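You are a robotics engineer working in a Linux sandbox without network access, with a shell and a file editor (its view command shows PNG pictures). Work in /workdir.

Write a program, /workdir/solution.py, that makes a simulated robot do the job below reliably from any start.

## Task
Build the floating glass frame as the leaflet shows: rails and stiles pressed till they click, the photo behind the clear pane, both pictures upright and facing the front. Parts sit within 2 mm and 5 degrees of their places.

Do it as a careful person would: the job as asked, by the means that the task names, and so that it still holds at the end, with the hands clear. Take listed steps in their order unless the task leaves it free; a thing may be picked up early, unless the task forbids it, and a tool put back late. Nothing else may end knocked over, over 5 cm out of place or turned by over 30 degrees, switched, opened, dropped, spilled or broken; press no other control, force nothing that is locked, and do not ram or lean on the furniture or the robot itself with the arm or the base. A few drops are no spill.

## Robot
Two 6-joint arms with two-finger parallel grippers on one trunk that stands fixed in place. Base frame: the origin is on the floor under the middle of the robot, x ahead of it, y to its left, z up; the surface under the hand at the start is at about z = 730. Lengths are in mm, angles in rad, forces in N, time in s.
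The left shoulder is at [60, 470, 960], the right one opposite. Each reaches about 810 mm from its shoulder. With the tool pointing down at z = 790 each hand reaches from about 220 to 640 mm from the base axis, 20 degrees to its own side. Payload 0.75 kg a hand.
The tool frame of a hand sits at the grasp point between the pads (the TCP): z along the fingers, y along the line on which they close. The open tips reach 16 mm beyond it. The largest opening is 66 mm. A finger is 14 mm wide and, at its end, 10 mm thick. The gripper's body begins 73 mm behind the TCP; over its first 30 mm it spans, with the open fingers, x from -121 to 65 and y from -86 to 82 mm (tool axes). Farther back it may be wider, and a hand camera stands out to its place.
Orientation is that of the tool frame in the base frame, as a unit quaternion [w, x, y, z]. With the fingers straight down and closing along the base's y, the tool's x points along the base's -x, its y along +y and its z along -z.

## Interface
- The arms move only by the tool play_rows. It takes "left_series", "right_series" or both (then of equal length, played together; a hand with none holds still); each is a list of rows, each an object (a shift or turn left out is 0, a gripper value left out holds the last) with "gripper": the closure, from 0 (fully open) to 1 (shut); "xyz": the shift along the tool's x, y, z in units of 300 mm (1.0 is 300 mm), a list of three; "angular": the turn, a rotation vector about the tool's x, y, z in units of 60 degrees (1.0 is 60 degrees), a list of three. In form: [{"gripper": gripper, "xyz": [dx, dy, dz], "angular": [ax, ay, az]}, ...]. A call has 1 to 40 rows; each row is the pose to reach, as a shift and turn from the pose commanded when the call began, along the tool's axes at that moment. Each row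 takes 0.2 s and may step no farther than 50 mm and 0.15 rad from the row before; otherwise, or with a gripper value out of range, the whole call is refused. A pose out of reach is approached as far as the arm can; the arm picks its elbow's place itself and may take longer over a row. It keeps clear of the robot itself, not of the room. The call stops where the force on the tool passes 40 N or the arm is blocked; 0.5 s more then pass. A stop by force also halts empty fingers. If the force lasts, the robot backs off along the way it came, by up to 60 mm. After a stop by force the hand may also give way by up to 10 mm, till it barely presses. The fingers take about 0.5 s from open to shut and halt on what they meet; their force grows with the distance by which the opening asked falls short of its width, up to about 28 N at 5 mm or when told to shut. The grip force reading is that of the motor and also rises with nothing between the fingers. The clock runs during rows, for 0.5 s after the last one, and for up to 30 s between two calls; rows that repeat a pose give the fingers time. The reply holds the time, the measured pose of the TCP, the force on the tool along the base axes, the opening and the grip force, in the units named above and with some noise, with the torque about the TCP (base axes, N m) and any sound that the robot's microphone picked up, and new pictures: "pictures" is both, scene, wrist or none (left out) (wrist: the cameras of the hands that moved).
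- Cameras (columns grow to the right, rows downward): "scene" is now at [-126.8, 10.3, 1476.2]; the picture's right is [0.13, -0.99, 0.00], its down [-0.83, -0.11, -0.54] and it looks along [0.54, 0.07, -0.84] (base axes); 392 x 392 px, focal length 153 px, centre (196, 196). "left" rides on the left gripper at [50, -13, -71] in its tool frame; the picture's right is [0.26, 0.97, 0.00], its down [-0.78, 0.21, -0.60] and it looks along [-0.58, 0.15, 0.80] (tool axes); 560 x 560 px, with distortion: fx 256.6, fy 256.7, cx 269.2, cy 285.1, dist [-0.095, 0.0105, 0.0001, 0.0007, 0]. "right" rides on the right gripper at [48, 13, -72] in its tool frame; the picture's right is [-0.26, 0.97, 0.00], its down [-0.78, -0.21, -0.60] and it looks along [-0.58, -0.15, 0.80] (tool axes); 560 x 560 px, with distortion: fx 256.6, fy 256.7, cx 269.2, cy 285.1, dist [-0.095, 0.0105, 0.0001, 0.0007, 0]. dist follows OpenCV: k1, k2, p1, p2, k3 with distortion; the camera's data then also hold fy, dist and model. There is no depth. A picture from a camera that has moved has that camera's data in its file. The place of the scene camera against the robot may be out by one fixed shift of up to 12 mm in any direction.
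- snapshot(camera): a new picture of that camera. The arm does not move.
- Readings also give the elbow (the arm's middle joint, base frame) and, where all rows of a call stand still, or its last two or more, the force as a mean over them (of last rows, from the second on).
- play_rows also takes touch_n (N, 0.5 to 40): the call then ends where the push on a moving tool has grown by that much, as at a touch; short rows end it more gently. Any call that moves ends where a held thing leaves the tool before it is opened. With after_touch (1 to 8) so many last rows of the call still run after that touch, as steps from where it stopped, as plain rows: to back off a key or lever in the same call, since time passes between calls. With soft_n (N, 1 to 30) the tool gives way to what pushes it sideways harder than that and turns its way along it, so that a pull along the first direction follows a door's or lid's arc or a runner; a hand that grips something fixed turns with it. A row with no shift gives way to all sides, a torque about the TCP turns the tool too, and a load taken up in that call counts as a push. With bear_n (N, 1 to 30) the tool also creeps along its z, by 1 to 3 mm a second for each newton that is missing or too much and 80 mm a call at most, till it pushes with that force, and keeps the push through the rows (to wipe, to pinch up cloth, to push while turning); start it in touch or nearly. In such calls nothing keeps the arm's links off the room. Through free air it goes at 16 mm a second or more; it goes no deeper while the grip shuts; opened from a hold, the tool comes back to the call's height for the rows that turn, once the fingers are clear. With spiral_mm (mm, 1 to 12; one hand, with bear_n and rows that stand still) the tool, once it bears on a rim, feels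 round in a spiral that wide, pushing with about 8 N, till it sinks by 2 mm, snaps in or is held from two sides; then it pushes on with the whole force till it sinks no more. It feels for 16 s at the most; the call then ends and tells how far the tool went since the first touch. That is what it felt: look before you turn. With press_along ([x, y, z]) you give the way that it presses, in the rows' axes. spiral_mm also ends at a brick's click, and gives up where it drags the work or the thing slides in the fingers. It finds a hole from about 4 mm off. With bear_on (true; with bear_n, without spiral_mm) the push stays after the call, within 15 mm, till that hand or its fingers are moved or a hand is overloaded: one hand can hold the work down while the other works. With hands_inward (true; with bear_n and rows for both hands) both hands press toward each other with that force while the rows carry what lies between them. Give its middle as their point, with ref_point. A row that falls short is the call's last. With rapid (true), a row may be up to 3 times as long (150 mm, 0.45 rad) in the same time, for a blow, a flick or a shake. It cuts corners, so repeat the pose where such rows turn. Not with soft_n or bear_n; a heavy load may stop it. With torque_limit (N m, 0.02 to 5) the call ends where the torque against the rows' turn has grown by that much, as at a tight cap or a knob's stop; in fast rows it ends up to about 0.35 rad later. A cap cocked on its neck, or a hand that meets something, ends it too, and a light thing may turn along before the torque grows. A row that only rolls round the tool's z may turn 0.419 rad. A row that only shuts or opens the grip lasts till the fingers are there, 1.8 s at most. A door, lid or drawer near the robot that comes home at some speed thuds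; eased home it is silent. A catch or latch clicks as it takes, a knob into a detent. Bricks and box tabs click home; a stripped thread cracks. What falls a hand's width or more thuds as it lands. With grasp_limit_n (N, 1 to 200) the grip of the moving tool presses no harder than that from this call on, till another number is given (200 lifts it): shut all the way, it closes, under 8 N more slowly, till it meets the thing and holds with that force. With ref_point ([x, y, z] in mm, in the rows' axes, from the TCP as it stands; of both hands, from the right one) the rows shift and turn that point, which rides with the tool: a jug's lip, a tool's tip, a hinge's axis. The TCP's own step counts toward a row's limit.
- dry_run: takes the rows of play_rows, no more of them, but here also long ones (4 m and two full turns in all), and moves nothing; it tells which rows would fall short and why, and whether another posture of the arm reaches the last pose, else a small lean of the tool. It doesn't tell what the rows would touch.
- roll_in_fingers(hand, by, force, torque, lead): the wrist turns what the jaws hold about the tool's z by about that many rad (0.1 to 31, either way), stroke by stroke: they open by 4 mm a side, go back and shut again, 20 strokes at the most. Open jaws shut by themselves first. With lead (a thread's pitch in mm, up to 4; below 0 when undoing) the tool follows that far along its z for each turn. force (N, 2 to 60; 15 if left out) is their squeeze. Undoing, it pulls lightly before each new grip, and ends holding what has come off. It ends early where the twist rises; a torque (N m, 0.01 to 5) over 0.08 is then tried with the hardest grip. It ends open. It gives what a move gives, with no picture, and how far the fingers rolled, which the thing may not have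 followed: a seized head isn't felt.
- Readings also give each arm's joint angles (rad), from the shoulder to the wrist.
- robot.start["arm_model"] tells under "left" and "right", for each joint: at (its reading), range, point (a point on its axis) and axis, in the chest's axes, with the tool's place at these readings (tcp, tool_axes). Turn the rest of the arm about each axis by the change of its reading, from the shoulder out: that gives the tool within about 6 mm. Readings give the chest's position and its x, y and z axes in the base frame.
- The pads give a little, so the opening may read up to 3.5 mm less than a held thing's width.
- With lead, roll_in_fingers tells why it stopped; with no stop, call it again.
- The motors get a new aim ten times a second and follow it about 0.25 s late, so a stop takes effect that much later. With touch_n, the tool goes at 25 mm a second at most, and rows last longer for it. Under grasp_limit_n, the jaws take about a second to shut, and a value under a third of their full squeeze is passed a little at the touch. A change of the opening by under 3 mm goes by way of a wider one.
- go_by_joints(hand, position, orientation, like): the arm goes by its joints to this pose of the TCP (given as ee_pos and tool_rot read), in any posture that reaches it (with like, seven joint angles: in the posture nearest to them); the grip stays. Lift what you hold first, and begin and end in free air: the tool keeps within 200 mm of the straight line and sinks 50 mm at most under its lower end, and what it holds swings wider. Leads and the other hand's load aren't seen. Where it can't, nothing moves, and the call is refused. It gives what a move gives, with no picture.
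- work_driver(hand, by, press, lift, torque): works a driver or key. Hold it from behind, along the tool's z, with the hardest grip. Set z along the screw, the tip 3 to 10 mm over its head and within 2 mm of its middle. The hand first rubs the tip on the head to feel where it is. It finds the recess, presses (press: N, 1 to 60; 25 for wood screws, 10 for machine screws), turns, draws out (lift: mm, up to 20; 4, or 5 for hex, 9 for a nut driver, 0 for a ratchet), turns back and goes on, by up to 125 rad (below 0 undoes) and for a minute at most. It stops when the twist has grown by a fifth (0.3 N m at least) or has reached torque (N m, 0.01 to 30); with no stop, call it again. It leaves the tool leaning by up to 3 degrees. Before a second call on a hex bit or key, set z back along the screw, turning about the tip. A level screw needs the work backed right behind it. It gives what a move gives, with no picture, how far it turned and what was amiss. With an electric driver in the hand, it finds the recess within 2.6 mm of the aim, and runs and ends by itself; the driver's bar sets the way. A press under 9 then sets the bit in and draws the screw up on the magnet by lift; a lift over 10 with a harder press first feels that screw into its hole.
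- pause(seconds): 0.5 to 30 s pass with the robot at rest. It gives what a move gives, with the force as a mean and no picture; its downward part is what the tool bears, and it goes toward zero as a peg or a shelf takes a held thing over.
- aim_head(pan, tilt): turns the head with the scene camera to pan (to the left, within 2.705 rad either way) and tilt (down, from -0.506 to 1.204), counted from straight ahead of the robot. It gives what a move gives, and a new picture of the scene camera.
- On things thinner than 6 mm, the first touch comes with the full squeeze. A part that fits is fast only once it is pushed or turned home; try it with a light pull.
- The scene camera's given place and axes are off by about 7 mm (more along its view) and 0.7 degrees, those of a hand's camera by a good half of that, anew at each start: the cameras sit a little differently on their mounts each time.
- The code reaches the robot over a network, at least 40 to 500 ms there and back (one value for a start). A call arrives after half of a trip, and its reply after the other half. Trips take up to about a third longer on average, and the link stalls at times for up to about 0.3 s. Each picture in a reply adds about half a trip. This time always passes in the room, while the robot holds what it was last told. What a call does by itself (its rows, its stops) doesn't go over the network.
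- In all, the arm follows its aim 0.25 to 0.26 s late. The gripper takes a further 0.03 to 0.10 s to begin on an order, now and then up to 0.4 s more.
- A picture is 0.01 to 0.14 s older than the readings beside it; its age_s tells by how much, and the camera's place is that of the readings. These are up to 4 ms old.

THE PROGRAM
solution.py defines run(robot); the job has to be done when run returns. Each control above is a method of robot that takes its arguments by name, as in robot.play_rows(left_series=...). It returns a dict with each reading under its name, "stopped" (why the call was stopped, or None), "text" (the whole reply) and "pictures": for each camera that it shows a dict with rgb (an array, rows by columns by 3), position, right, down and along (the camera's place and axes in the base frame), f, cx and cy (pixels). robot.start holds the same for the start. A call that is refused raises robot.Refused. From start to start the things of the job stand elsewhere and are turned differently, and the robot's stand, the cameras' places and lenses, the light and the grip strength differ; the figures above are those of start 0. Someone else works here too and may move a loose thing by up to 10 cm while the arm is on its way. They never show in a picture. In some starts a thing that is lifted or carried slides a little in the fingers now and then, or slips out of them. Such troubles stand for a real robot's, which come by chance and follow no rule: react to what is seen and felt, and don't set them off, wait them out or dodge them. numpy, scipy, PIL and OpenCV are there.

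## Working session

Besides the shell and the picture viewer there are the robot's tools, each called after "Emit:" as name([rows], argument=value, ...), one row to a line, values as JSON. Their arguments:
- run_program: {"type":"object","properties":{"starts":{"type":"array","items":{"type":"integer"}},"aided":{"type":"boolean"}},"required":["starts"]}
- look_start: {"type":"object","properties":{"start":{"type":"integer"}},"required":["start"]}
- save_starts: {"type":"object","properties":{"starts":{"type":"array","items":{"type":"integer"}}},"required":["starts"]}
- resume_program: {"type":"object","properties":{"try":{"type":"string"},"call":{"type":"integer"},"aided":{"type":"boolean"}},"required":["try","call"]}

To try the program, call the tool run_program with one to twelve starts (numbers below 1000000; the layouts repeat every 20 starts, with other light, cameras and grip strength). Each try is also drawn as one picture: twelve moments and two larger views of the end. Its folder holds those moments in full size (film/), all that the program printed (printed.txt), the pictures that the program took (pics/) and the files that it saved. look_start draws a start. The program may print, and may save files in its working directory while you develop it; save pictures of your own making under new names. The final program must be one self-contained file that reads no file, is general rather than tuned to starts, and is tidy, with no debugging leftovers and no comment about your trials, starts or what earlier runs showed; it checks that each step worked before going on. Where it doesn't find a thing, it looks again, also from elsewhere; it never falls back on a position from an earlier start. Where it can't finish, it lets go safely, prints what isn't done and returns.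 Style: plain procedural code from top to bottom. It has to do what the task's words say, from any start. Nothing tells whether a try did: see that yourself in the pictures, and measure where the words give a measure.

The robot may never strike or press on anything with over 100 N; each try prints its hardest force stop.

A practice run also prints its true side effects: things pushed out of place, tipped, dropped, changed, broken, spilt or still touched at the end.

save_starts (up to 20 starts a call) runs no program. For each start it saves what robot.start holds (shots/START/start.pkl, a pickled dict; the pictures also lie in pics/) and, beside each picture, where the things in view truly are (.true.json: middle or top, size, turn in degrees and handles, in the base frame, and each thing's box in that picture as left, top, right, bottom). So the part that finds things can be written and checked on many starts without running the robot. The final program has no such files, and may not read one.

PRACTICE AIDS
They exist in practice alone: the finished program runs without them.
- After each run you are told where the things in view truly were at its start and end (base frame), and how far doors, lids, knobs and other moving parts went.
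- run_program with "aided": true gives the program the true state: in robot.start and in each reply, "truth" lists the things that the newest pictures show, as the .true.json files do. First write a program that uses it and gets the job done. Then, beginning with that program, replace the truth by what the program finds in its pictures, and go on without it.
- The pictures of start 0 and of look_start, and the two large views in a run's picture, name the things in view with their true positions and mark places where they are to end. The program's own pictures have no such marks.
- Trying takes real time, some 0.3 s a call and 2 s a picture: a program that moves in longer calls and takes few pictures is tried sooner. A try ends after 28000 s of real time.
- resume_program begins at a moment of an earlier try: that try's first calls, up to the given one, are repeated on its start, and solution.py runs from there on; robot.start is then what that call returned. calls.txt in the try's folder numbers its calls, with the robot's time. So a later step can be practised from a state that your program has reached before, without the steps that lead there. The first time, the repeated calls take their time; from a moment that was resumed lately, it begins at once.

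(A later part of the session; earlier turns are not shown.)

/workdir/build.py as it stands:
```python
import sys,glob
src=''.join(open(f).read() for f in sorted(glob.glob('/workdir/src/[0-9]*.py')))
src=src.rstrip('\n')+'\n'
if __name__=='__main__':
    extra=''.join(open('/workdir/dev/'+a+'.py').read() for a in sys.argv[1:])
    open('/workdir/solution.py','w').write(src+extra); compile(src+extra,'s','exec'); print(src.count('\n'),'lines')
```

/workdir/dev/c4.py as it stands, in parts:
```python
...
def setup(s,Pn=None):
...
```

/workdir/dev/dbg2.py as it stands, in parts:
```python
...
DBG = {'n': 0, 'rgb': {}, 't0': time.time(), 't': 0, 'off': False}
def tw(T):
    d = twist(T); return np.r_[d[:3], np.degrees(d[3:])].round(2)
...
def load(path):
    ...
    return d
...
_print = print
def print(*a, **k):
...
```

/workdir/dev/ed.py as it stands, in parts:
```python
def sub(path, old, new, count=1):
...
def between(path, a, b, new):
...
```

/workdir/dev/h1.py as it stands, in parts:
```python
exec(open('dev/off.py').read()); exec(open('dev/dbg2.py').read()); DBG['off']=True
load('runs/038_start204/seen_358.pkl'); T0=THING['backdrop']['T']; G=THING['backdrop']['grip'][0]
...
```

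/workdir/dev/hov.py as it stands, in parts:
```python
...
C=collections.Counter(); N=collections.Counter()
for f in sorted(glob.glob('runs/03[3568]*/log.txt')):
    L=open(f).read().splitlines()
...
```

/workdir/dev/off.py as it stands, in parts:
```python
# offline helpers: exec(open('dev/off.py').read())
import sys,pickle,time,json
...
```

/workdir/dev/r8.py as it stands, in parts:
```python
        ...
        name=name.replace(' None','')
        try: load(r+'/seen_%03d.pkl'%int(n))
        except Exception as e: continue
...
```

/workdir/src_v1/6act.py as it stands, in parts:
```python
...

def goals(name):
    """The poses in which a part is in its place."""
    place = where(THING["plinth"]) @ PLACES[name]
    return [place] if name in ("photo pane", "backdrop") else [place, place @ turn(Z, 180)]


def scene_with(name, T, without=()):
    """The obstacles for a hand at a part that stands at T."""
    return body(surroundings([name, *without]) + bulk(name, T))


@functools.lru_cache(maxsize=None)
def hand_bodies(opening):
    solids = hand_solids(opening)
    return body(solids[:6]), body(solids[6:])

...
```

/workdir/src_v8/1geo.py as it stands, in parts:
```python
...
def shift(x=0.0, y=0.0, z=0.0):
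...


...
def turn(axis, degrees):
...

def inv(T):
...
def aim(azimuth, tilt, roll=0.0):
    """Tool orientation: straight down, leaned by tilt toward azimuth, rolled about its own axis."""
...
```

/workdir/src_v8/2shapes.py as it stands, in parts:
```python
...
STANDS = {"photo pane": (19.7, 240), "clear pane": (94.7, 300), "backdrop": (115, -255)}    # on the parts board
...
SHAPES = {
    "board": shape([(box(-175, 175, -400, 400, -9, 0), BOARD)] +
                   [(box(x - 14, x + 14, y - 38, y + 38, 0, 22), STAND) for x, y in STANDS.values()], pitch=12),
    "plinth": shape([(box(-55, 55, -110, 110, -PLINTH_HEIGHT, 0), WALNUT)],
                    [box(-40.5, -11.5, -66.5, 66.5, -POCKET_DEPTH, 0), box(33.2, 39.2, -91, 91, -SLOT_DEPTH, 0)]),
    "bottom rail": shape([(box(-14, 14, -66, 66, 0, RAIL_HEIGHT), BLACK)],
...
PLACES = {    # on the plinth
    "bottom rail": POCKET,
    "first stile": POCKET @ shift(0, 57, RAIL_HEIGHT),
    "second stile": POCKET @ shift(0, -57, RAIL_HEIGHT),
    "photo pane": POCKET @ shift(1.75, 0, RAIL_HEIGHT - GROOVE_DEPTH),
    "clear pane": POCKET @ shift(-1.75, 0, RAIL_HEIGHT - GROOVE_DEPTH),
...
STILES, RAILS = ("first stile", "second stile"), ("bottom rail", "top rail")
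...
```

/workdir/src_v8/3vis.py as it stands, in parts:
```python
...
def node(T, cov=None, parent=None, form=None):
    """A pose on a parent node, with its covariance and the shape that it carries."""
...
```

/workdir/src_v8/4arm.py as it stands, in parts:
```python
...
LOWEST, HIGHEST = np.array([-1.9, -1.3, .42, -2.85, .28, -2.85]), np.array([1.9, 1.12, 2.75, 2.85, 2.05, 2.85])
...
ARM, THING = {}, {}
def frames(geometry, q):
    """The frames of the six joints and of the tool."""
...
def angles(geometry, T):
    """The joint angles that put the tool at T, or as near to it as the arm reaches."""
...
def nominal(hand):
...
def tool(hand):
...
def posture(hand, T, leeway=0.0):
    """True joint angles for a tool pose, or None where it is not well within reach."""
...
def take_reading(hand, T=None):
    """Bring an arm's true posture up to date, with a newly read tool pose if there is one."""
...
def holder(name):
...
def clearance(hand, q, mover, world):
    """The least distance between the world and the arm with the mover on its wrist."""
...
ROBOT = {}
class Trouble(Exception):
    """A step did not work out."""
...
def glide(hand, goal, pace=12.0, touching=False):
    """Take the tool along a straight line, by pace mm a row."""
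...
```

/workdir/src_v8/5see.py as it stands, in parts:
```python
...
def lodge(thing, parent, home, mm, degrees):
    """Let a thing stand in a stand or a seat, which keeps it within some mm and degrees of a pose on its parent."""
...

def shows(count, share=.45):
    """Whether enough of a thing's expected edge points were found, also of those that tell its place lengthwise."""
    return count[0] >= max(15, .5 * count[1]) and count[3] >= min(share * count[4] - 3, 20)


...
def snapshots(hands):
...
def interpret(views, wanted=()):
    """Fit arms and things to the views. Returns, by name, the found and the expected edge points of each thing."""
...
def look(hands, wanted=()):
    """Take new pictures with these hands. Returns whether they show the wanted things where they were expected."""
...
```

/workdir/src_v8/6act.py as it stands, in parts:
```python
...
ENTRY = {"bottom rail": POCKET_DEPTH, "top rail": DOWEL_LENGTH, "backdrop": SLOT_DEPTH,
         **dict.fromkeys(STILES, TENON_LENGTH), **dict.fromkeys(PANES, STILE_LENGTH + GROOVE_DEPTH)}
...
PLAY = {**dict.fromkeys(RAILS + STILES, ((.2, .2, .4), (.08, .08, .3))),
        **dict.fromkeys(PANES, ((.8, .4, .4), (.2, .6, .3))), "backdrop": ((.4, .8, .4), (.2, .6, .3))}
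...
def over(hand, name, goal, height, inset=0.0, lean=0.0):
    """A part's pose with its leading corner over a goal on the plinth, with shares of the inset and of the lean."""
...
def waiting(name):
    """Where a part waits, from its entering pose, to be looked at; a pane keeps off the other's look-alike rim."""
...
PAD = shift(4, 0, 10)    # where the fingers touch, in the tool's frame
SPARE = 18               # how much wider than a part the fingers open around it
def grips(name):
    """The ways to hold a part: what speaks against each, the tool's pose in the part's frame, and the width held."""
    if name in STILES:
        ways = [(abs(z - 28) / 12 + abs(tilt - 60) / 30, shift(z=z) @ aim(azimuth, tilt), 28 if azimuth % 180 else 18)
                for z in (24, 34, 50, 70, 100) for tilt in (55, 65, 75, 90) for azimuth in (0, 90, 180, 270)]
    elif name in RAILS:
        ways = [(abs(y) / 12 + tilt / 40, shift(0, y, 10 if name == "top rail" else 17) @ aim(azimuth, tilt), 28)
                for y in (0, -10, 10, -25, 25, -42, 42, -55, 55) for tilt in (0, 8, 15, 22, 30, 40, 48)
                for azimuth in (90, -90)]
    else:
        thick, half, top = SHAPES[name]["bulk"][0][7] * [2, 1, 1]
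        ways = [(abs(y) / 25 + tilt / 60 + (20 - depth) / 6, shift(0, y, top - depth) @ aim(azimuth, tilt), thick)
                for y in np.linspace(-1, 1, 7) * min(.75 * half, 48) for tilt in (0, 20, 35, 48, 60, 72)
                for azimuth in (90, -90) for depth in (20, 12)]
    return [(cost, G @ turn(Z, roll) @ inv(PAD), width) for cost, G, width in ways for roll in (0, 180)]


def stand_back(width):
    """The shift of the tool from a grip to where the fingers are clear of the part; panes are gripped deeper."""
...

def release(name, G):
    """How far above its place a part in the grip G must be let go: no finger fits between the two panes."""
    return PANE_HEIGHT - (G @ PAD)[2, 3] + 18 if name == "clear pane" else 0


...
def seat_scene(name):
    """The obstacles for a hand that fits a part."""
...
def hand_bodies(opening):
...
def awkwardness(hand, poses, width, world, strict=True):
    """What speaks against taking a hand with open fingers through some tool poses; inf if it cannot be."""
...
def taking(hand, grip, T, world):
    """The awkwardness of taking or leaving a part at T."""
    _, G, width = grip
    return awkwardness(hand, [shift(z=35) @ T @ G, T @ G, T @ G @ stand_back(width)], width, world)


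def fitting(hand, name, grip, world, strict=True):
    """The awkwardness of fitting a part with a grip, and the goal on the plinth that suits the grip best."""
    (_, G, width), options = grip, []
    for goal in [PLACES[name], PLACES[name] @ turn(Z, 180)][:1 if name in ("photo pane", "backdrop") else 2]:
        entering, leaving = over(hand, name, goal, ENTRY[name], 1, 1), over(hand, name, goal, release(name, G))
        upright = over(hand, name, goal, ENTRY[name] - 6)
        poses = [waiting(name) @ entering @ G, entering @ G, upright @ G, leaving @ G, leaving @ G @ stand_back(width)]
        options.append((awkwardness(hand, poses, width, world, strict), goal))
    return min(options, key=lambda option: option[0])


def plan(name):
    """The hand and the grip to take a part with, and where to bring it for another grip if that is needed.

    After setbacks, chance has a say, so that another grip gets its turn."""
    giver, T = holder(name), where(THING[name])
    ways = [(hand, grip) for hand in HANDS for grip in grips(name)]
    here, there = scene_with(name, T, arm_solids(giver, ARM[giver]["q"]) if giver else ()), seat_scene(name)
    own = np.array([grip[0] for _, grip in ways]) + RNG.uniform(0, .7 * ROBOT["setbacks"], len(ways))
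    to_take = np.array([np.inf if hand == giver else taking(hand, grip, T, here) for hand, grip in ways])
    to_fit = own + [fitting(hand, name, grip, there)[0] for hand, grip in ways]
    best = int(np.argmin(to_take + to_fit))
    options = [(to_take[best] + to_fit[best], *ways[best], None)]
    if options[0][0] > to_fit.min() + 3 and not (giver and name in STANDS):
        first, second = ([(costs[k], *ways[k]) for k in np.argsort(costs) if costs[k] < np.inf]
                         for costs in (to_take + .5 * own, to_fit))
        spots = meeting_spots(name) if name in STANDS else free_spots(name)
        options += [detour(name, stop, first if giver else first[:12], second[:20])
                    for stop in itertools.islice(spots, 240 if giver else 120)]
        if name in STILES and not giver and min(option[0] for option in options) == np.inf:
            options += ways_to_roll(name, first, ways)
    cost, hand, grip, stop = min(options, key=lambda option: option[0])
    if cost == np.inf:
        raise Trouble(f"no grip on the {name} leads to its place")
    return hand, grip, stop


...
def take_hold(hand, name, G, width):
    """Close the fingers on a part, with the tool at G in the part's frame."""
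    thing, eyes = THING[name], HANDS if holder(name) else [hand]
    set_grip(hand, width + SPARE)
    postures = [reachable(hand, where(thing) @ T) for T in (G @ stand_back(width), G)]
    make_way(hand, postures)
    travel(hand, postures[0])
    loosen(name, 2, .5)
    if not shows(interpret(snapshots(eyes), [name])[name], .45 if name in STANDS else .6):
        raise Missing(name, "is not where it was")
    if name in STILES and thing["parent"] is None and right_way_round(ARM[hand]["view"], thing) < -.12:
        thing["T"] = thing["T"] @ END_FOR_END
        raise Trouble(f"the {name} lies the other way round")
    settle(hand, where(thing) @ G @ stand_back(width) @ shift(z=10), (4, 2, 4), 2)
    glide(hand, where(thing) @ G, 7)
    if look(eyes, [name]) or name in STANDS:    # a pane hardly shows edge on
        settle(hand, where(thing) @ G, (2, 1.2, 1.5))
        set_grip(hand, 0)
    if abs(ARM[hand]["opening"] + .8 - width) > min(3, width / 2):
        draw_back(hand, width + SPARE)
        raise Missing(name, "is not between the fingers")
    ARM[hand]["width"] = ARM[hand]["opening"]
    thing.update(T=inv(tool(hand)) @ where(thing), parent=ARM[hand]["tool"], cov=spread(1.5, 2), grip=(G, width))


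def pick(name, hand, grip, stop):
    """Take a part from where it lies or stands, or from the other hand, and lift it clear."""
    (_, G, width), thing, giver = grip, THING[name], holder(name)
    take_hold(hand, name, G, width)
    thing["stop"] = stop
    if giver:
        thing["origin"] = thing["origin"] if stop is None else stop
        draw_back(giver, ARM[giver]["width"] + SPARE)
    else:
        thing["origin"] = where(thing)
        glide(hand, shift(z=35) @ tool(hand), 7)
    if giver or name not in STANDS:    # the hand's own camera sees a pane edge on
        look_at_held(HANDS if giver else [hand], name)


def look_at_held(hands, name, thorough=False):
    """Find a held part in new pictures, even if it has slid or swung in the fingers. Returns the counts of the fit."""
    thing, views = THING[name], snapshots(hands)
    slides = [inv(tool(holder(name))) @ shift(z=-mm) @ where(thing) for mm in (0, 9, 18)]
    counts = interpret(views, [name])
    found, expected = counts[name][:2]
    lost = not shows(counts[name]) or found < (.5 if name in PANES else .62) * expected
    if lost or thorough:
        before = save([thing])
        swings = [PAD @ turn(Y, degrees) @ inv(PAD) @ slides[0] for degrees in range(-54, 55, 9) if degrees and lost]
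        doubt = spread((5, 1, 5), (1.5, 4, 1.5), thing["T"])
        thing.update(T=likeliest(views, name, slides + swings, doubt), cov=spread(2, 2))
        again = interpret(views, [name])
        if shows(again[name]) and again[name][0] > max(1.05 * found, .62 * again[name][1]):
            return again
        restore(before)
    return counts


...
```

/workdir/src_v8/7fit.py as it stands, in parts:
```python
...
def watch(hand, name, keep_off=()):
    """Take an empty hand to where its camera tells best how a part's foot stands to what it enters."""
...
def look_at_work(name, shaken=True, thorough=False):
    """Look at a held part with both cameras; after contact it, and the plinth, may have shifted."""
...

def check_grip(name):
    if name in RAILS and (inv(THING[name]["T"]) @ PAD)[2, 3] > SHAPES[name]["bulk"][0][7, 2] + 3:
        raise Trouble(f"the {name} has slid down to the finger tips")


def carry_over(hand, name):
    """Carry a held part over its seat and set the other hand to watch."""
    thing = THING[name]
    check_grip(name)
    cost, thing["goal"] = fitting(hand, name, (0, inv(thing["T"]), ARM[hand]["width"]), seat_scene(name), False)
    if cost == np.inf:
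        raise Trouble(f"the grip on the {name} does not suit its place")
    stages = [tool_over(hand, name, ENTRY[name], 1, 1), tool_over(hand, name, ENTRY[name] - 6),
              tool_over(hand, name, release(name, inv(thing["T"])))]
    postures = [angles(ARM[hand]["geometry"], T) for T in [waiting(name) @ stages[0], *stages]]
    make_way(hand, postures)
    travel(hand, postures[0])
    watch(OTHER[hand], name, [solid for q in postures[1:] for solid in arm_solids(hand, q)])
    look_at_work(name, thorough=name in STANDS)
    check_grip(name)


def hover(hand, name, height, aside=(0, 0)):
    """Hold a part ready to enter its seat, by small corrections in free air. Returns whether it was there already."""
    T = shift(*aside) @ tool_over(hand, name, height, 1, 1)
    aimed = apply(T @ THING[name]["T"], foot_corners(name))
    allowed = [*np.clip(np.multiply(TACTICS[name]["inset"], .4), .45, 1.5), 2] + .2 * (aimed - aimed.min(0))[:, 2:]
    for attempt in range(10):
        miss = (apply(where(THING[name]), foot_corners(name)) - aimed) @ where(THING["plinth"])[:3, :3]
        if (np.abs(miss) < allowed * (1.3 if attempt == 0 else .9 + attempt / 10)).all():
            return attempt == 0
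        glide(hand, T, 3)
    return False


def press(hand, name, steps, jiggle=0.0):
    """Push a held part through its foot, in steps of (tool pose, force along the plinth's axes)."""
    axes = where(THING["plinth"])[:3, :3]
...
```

```bash
cd /workdir && cat > /tmp/e1.py <<'EOF'
exec(open('dev/ed.py').read())
# A
sub('src/5see.py','''def shows(count, share=.45):''','''def shows(count, share=.45, least=.5):''')
sub('src/5see.py','''max(15, .5 * count[1])''','''max(15, least * count[1])''')
sub('src/6act.py','''[name], .45 if name in STANDS else .6):''','''[name], .45 if name in STANDS else .6, .33):''')
sub('src/6act.py','''    if look(eyes, [name]) or name in STANDS:    # a pane hardly shows edge on''',
'''    if shows(interpret(snapshots(eyes), [name])[name], .3, .25) or name in STANDS:    # a pane hardly shows edge on''')
# B
sub('src/6act.py','''def release(name, G):''','''def lift(width):
    """The shift that takes a part clear of where it was; a pane stands in a slot and may sag in the fingers."""
    return shift(z=55 if width < 10 else 35)


def release(name, G):''')
sub('src/6act.py','''[shift(z=35) @ T @ G, T @ G,''','''[lift(width) @ T @ G, T @ G,''')
sub('src/6act.py','''glide(hand, shift(z=35) @ tool(hand), 7)''','''glide(hand, lift(width) @ tool(hand), 7)''')
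sub('src/6act.py','''        ways = [(abs(y) / 25 + tilt / 60 + (20 - depth) / 6, shift(0, y, top - depth) @ aim(azimuth, tilt), thick)
''','''        ways = [(abs(y) / (25 if abs(y) < 40 else 10) + tilt / 60 + (20 - depth) / 6,
                 shift(0, y, top - depth) @ aim(azimuth, tilt), thick)
''')
# C
sub('src/6act.py','''for mm in (0, 9, 18)]''','''for mm in (0, 9, 18, 27)]''')
EOF
python /tmp/e1.py; cat > dev/b3.py <<'EOF'
# backdrop plan with hand-over, by layout
exec(open('dev/c4.py').read())
ROBOT['setbacks']=0
for s in [int(a) for a in sys.argv[1:]]:
  for rep in range(2):
    setup(s)
    for n in list(PLACES)[:-1]:
        THING[n]=lodge(node(None,form=SHAPES[n]),THING['plinth'],PLACES[n],*PLAY[n])
    name='backdrop'; _print('layout',s)
    hand,grip,stop=plan(name)
    if stop is not None:
        q=posture(hand,stop@grip[1]); take_reading(hand,frames(nominal(hand),q)[-1]); ARM[hand]['opening']=5
        THING[name].update(T=inv(grip[1]),parent=ARM[hand]['tool'])
        plan(name)
EOF
python dev/b3.py 4 8 6 | cut -c1-200
```

```text
layout 4
[0 0s] PLAN backdrop right cost 2.5 pad [  0. -32. 195.] dir [ 0.    0.95 -0.31] camx [-0.    0.31  0.95] stop [-226.55  -34.72  200.07    0.      0.      4.98] 12.8s
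[0 0s] PLAN backdrop left cost 2.5 pad [  0.  32. 195.] dir [ 0.   -0.95 -0.31] camx [ 0.   -0.31  0.95] stop None 0.9s
layout 4
[0 0s] PLAN backdrop right cost 2.5 pad [  0. -32. 195.] dir [ 0.    0.95 -0.31] camx [-0.    0.31  0.95] stop [-245.96    9.2   203.4     0.      0.      4.59] 14.4s
[0 0s] PLAN backdrop left cost 2.5 pad [  0.  32. 195.] dir [ 0.   -0.95 -0.31] camx [ 0.   -0.31  0.95] stop None 0.9s
layout 8
[0 0s] PLAN backdrop right cost 2.3 pad [  0. -32. 195.] dir [ 0.    0.87 -0.5 ] camx [-0.    0.5   0.87] stop [-151.46  -62.19  148.4     0.      0.     12.95] 8.7s
[0 0s] PLAN backdrop left cost 0.3 pad [  0.   0. 195.] dir [ 0.   -0.34 -0.94] camx [ 0.   -0.94  0.34] stop None 1.9s
layout 8
[0 0s] PLAN backdrop right cost 2.3 pad [  0. -32. 195.] dir [ 0.    0.87 -0.5 ] camx [-0.    0.5   0.87] stop [-141.07  -56.49  148.37    0.      0.     10.27] 8.1s
[0 0s] PLAN backdrop left cost 0.3 pad [  0.   0. 195.] dir [ 0.   -0.34 -0.94] camx [ 0.   -0.94  0.34] stop None 1.7s
layout 6
[0 0s] PLAN backdrop right cost 2.1 pad [  0. -32. 195.] dir [ 0.    0.74 -0.67] camx [-0.    0.67  0.74] stop [-119.53  -68.07  114.88    0.      0.     -2.13] 10.0s
[0 0s] PLAN backdrop left cost 0.6 pad [  0.   0. 195.] dir [ 0.   -0.57 -0.82] camx [ 0.   -0.82  0.57] stop None 1.2s
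layout 6
[0 0s] PLAN backdrop right cost 2.1 pad [  0. -32. 195.] dir [ 0.    0.74 -0.67] camx [-0.    0.67  0.74] stop [-158.84   -3.9    63.54    0.      0.      2.75] 10.7s
[0 0s] PLAN backdrop left cost 0.6 pad [  0.   0. 195.] dir [ 0.   -0.57 -0.82] camx [ 0.   -0.82  0.57] stop None 1.4s
```

```bash
cd /workdir && cat > /tmp/e2.py <<'EOF'
exec(open('dev/ed.py').read())
between('src/6act.py','def fitting(','def plan(','''def goals(name):
    """The poses on the plinth in which a part is in its place."""
    return [PLACES[name], PLACES[name] @ turn(Z, 180)][:1 if name in ("photo pane", "backdrop") else 2]


def fitting(hand, name, grip, goal, world, strict=True):
    """The awkwardness of bringing a part to a goal with a grip."""
    _, G, width = grip
    entering, leaving = over(hand, name, goal, ENTRY[name], 1, 1), over(hand, name, goal, release(name, G))
    upright = over(hand, name, goal, ENTRY[name] - 6)
    poses = [waiting(name) @ entering @ G, entering @ G, upright @ G, leaving @ G, leaving @ G @ stand_back(width)]
    return awkwardness(hand, poses, width, world, strict)


''')
sub('src/6act.py','''own + [fitting(hand, name, grip, there)[0] for hand, grip in ways]''','''own + [min(fitting(hand, name, grip, goal, there) for goal in goals(name)) for hand, grip in ways]''')
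between('src/7fit.py','def check_grip(','    stages = [','''def suitable_goal(hand, name, choice):
    """Which of some goals best suits the way in which a part now sits in the fingers."""
    G = inv(THING[name]["T"])
    if name in RAILS and (G @ PAD)[2, 3] > SHAPES[name]["bulk"][0][7, 2] + 3:
        raise Trouble(f"the {name} has slid down to the finger tips")
    costs = [fitting(hand, name, (0, G, ARM[hand]["width"]), goal, seat_scene(name), False) for goal in choice]
    if min(costs) == np.inf:
        raise Trouble(f"the grip on the {name} does not suit its place")
    return choice[int(np.argmin(costs))]


def carry_over(hand, name):
    """Carry a held part over its seat and set the other hand to watch."""
    thing = THING[name]
    thing["goal"] = suitable_goal(hand, name, goals(name))
''')
sub('src/7fit.py','''    look_at_work(name, thorough=name in STANDS)
    check_grip(name)
''','''    look_at_work(name, thorough=name in STANDS)
    if name not in STANDS:    # a rail or stile that has shifted too far on the way can be laid down and taken anew
        suitable_goal(hand, name, [thing["goal"]])
''')
sub('src/7fit.py','''    for attempt in range(10):
        miss = (apply''','''    short = []
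    for attempt in range(10):
        miss = (apply''')
sub('src/7fit.py','''        glide(hand, T, 3)
    return False
''','''        glide(hand, T, 3)
        short.append((tool(hand) - T)[:3, 3])
        if np.abs(np.sum(short[-3:], axis=0)).max() > 16:
            raise Trouble(f"the {name} meets something over its seat")
    return False
''')
EOF
python /tmp/e2.py; cat > dev/d1.py <<'EOF'
exec(open('dev/off.py').read()); exec(open('dev/dbg2.py').read()); DBG['off']=True
import glob,re,collections
C=collections.defaultdict(list)
for f in sorted(glob.glob('runs/03[3568]*/log.txt')):
    for l in open(f):
        m=re.match(r'\[(\d+) .*RESULT carry_over (.*) None',l)
        if not m or m[2] in STANDS: continue
        p=f.replace('log.txt','seen_%03d.pkl'%int(m[1]))
        if not os.path.exists(p): continue
        load(p); name=m[2]; hand=holder(name)
        c=fitting(hand,name,(0,inv(THING[name]['T']),ARM[hand]['width']),THING[name]['goal'],seat_scene(name),False)
        C[name].append(c)
        if c>2.2: _print(f,m[1],name,round(c,2))
for k,v in C.items(): _print(k,len(v),np.percentile(np.minimum(v,9),[50,90,99]))
EOF
python dev/d1.py; cat > dev/hov2.py <<'EOF'
import re,glob,numpy as np
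out=[]
for f in sorted(glob.glob('runs/03[0-9]*/log.txt')):
    L=open(f).read().splitlines()
    for i,l in enumerate(L):
        m=re.search(r'HOVER (.*?) (\d+) moves',l)
        if not m: continue
        n=int(m[2]); ms=[]
        for k in range(i-1,0,-1):
            if len(ms)>=n: break
            q=re.search(r'miss \[(.*?)\]',L[k])
            if q: ms.append([float(x) for x in q[1].split()])
        ms=np.array(ms[::-1]).reshape(-1,3)
        if n: out.append((max(np.abs(ms[max(0,j-2):j+1].sum(0)).max() for j in range(len(ms))),f.split('/')[1],l.split(']')[0],m[1],n))
print(len(out))
for o in [o for o in sorted(out,reverse=True) if '199' not in o[1]][:14]: print(round(o[0],1),*o[1:])
EOF
python dev/hov2.py
```

```text
runs/033_start124/log.txt 36 bottom rail 2.83
runs/035_start132/log.txt 129 second stile 2.62
runs/035_start140/log.txt 141 second stile inf
runs/035_start141/log.txt 43 bottom rail 2.24
runs/035_start144/log.txt 39 bottom rail 2.58
runs/035_start153/log.txt 20 bottom rail 3.08
runs/036_start164/log.txt 41 bottom rail 2.94
runs/038_start193/log.txt 23 bottom rail 2.36
runs/038_start198/log.txt 106 second stile 2.27
runs/038_start199/log.txt 118 second stile inf
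runs/038_start204/log.txt 41 bottom rail 3.18
runs/038_start213/log.txt 22 bottom rail 2.59
bottom rail 48 [1.08 2.58 3.13]
first stile 47 [0.   0.8  1.47]
second stile 48 [0.89 2.02 9.  ]
top rail 44 [0.   1.55 2.16]
524
20.8 038_start204 [376 806s backdrop 10
11.9 036_start161 [292 741s top rail 10
11.5 035_start153 [349 874s backdrop 4
10.2 035_start153 [365 897s backdrop 4
9.5 035_start154 [199 590s clear pane 6
9.4 036_start179 [308 685s top rail 4
8.8 031_start106 [46 159s backdrop 3
8.1 030_start113 [49 141s backdrop 5
8.0 038_start213 [261 555s top rail 5
8.0 036_start161 [280 722s top rail 10
7.9 032_start104 [318 818s backdrop 6
7.8 035_start141 [305 719s top rail 3
7.8 038_start201 [353 805s backdrop 6
7.7 038_start213 [428 889s backdrop 5
```

```bash
cd /workdir && grep -E "PRINT|DONE|RESULT" runs/035_start140/log.txt | sed -n 1,24p | cut -c1-170; ./lr 035_start140 128 160 | head -40
```

```text
[38 142s] RESULT carry_over bottom rail None
[45 156s] RESULT enter bottom rail True
[60 179s] RESULT push_home bottom rail True
[65 187s] RESULT let_go bottom rail None
[65 187s] DONE bottom rail [-0.11 -0.12 -0.08  0.02  0.    0.07] clicks 0
[65 187s] PRINT The bottom rail is in its place.
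[102 304s] RESULT carry_over first stile None
[116 329s] RESULT enter first stile True
[119 334s] RESULT push_home first stile True
[125 344s] RESULT let_go first stile None
[125 344s] DONE first stile [ 0.17  0.13  0.96  0.03  0.03 -0.05] clicks 1
[125 344s] PRINT The first stile is in its place.
[141 401s] RESULT carry_over second stile None
[153 422s] RESULT enter second stile True
[153 422s] RESULT push_home second stile True
[158 430s] RESULT let_go second stile None
[158 430s] DONE second stile [ 0.11 -0.45  0.45  0.08  0.04 -0.04] clicks 2
[158 430s] PRINT The second stile is in its place.
[173 478s] RESULT carry_over photo pane None
[188 502s] RESULT probe photo pane True
[191 506s] RESULT enter photo pane True
[213 540s] RESULT push_home photo pane True
[218 548s] RESULT let_go photo pane None
[218 548s] DONE photo pane [-1.81  0.34  0.26 -0.03  0.64  0.16] clicks 2
[129] r 3 F -2.4 -3.4 0.5 [130] r 6 F -0.5 -2.6 1.6 [132] r 1 F -2.3 -2.1 1.4 [133] r 8 F 1.6 -0.2 -2.0  CHECKPOINT held second stile
[135] l 20 F 3.5 -0.6 0.6 [136] r 40 F -2.0 -4.7 0.8 [137] r 9 F 0.5 -0.3 0.2 [138] l 1 F 1.5 0.2 -1.5 [139] l 14 F 1.0 -0.4 0.5  R low [2.5 2.3 38.9] z [39.6 40.1 40.8] rot [9.1 -2.7 0.6] p 461.9 59.7
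 RESULT carry_over None
[142] r 6 F 1.0 0.6 -0.4  R low [1.2 1.5 19.4] z [20.6 21. 22.1] rot [8.9 -5.6 0.5] p 461.9 59.7
[145] r 3 F -1.7 -3.7 0.6 [146] r 3 F -0.1 -0.2 0.4 [147] r 3 F 1.4 3.8 -1.7  HOVER 3 moves low [3. 2.8 18.] high [2.7 2.8 20.9]
 R low [3. 2.5 17.5] z [18.6 19.2 20.4] rot [8.9 -6.4 0.5] p 461.9 59.8
 HOVER 0 moves low [3. 2.5 17.5] high [2.8 2.4 20.4]
[150] r 5 F -4.7 -5.2 6.7  FOOT low [3.4 0.8 10.7] high [3.2 0.6 13.5]
[151] r 21 F -0.1 0.3 3.4 ['heard: snap']  FOOT low [-1.1 -2.1 0.6] high [-1.1 -2. 0.9]
 R low [0.7 -0.5 0.7] z [0.8 0.8 0.9] rot [0.7 -0.5 0.3] p 460.5 57.9
 RESULT enter True
 RESULT push_home True
[154] r 3 F 0.3 2.4 0.9 [155] r 1 F 0.7 0.7 -1.2 [156] r 7 F 1.6 4.7 -2.9  RESULT let_go None
 DONE second stile [0.11 -0.45 0.45 0.08 0.04 -0.04] clicks 2
 CHECKPOINT in second stile
 PRINT The second stile is in its place.
 PLAN photo pane left cost 0.3 pad [0. 0. 134.] dir [0. -0.34 -0.94] camx [0. -0.94 0.34] stop None 2.5s
[159] l 1 F -0.3 0.6 -0.1 [160] l 23 F 5.3 -1.2 0.7 
```

```bash
cd /workdir && cat > dev/d2.py <<'EOF'
exec(open('dev/off.py').read()); exec(open('dev/dbg2.py').read()); DBG['off']=True
for p in ('runs/035_start140/seen_141.pkl','runs/038_start199/seen_118.pkl'):
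    load(p); name='second stile'; hand=holder(name); G=inv(THING[name]['T']); goal=THING[name]['goal']; width=ARM[hand]['width']
    _print(tw(inv(THING[name]['grip'][0])@G))
    entering, leaving = over(hand, name, goal, ENTRY[name], 1, 1), over(hand, name, goal, release(name, G))
    upright = over(hand, name, goal, ENTRY[name] - 6)
    poses = [waiting(name) @ entering @ G, entering @ G, upright @ G, leaving @ G, leaving @ G @ stand_back(width)]
    fingers, palm = hand_bodies(round(width + SPARE)); world=seat_scene(name)
    for T in poses:
        q=angles(ARM[hand]['geometry'],T); _print(np.minimum(q-LOWEST,HIGHEST-q), round(clearance(hand,q,fingers,world),1), round(clearance(hand,q,palm,world),1))
EOF
python dev/d2.py
```

```text
[ 2.79  0.39 -0.9   0.17 -3.91  0.13]
[0.7  0.23 0.99 1.19 0.8  0.42] 16.3 16.3
[0.7  0.17 0.97 1.17 0.8  0.38] -7.7 -7.7
[0.7  0.16 0.87 1.35 0.78 0.69] 7.3 7.3
[0.7  0.14 0.86 1.35 0.77 0.68] 1.4 1.4
[0.64 0.2  0.94 1.38 0.82 0.66] 13.9 13.9
[ 11.5   -0.3   -4.48  -1.75 -53.22   0.31]
[ 0.73 -0.32  0.51  0.62  0.28  0.26] -56.4 -70.9
[ 0.73 -0.41  0.41  0.62  0.29  0.27] -80.4 -94.9
[ 0.72 -0.32  0.58  0.64  0.36  0.35] -67.9 -75.6
[ 0.72 -0.34  0.55  0.64  0.36  0.35] -73.9 -81.6
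[ 0.67 -0.36  0.58  0.69  0.31  0.33] -90.4 -98.1
```

```bash
cd /workdir && (timeout 500 python dev/fake.py -q 4 1 > /tmp/f1.txt 2>&1 &) ; timeout 500 python dev/fake.py -q 14 8 > /tmp/f2.txt 2>&1; sleep 20; cat /tmp/f1.txt /tmp/f2.txt
```

```text
layout 4 [575.  50.]
  bottom l 4.5 [42 17] ->  bottom l 0.8 [ 0 17]  first  r 1.3 [ 0 24] ->  first  l 0.5 [ 0 24]  second r 0.5 [ 0 24]  photo  l 2.7 [ 13 134]  clear  l 1.0 [  0 126]  top ra r 0.0 [ 0 10] ->  top ra l 1.2 [ 0 10]  backdr r 2.5 [-32 195] ->  backdr l 2.5 [ 32 195] t 645

layout 1 [525.   0.]
  bottom l 4.5 [-42  17] ->  bottom l 0.8 [ 0 17]  first  r 0.8 [ 0 24] ->  first  l 0.5 [ 0 24]  second r 1.0 [ 0 34]  photo  l 2.7 [ 13 134]  clear  l 0.8 [  0 126]  top ra r 0.0 [ 0 10] ->  top ra r 1.2 [ 0 10]  backdr r 2.3 [-32 195] t 631

layout 14 [475. -50.]
  bottom l 4.0 [42 17] ->  bottom r 0.0 [ 0 17]  first  r 0.5 [ 0 24]  second r 1.3 [ 0 24] ->  second r 0.5 [ 0 24]  photo  l 2.1 [  0 134]  clear  l 0.8 [  0 126]  top ra r 3.5 [42 10] ->  top ra r 0.6 [ 0 10]  backdr r 0.6 [  0 195] t 598

layout 8 [475. 150.]
  bottom l 0.0 [ 0 17]  first  l 3.7 [ 0 70]  second r 0.5 [ 0 24] ->  second l 2.0 [ 0 50]  photo  l 0.0 [  0 126]  clear  l 0.0 [  0 126]  top ra r 0.0 [ 0 10] ->  top ra l 0.0 [ 0 10]  backdr r 2.1 [-32 195] ->  backdr l 0.6 [  0 195] t 593
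```

```bash
cd /workdir && mkdir -p src_v9 && cp src/*.py src_v9/ && python build.py && awk 'length>120{print FILENAME": "FNR}' solution.py && cp solution.py src_v9/solution_final.txt && python build.py dbg2 t9
```

```text
1926 lines
1926 lines
```

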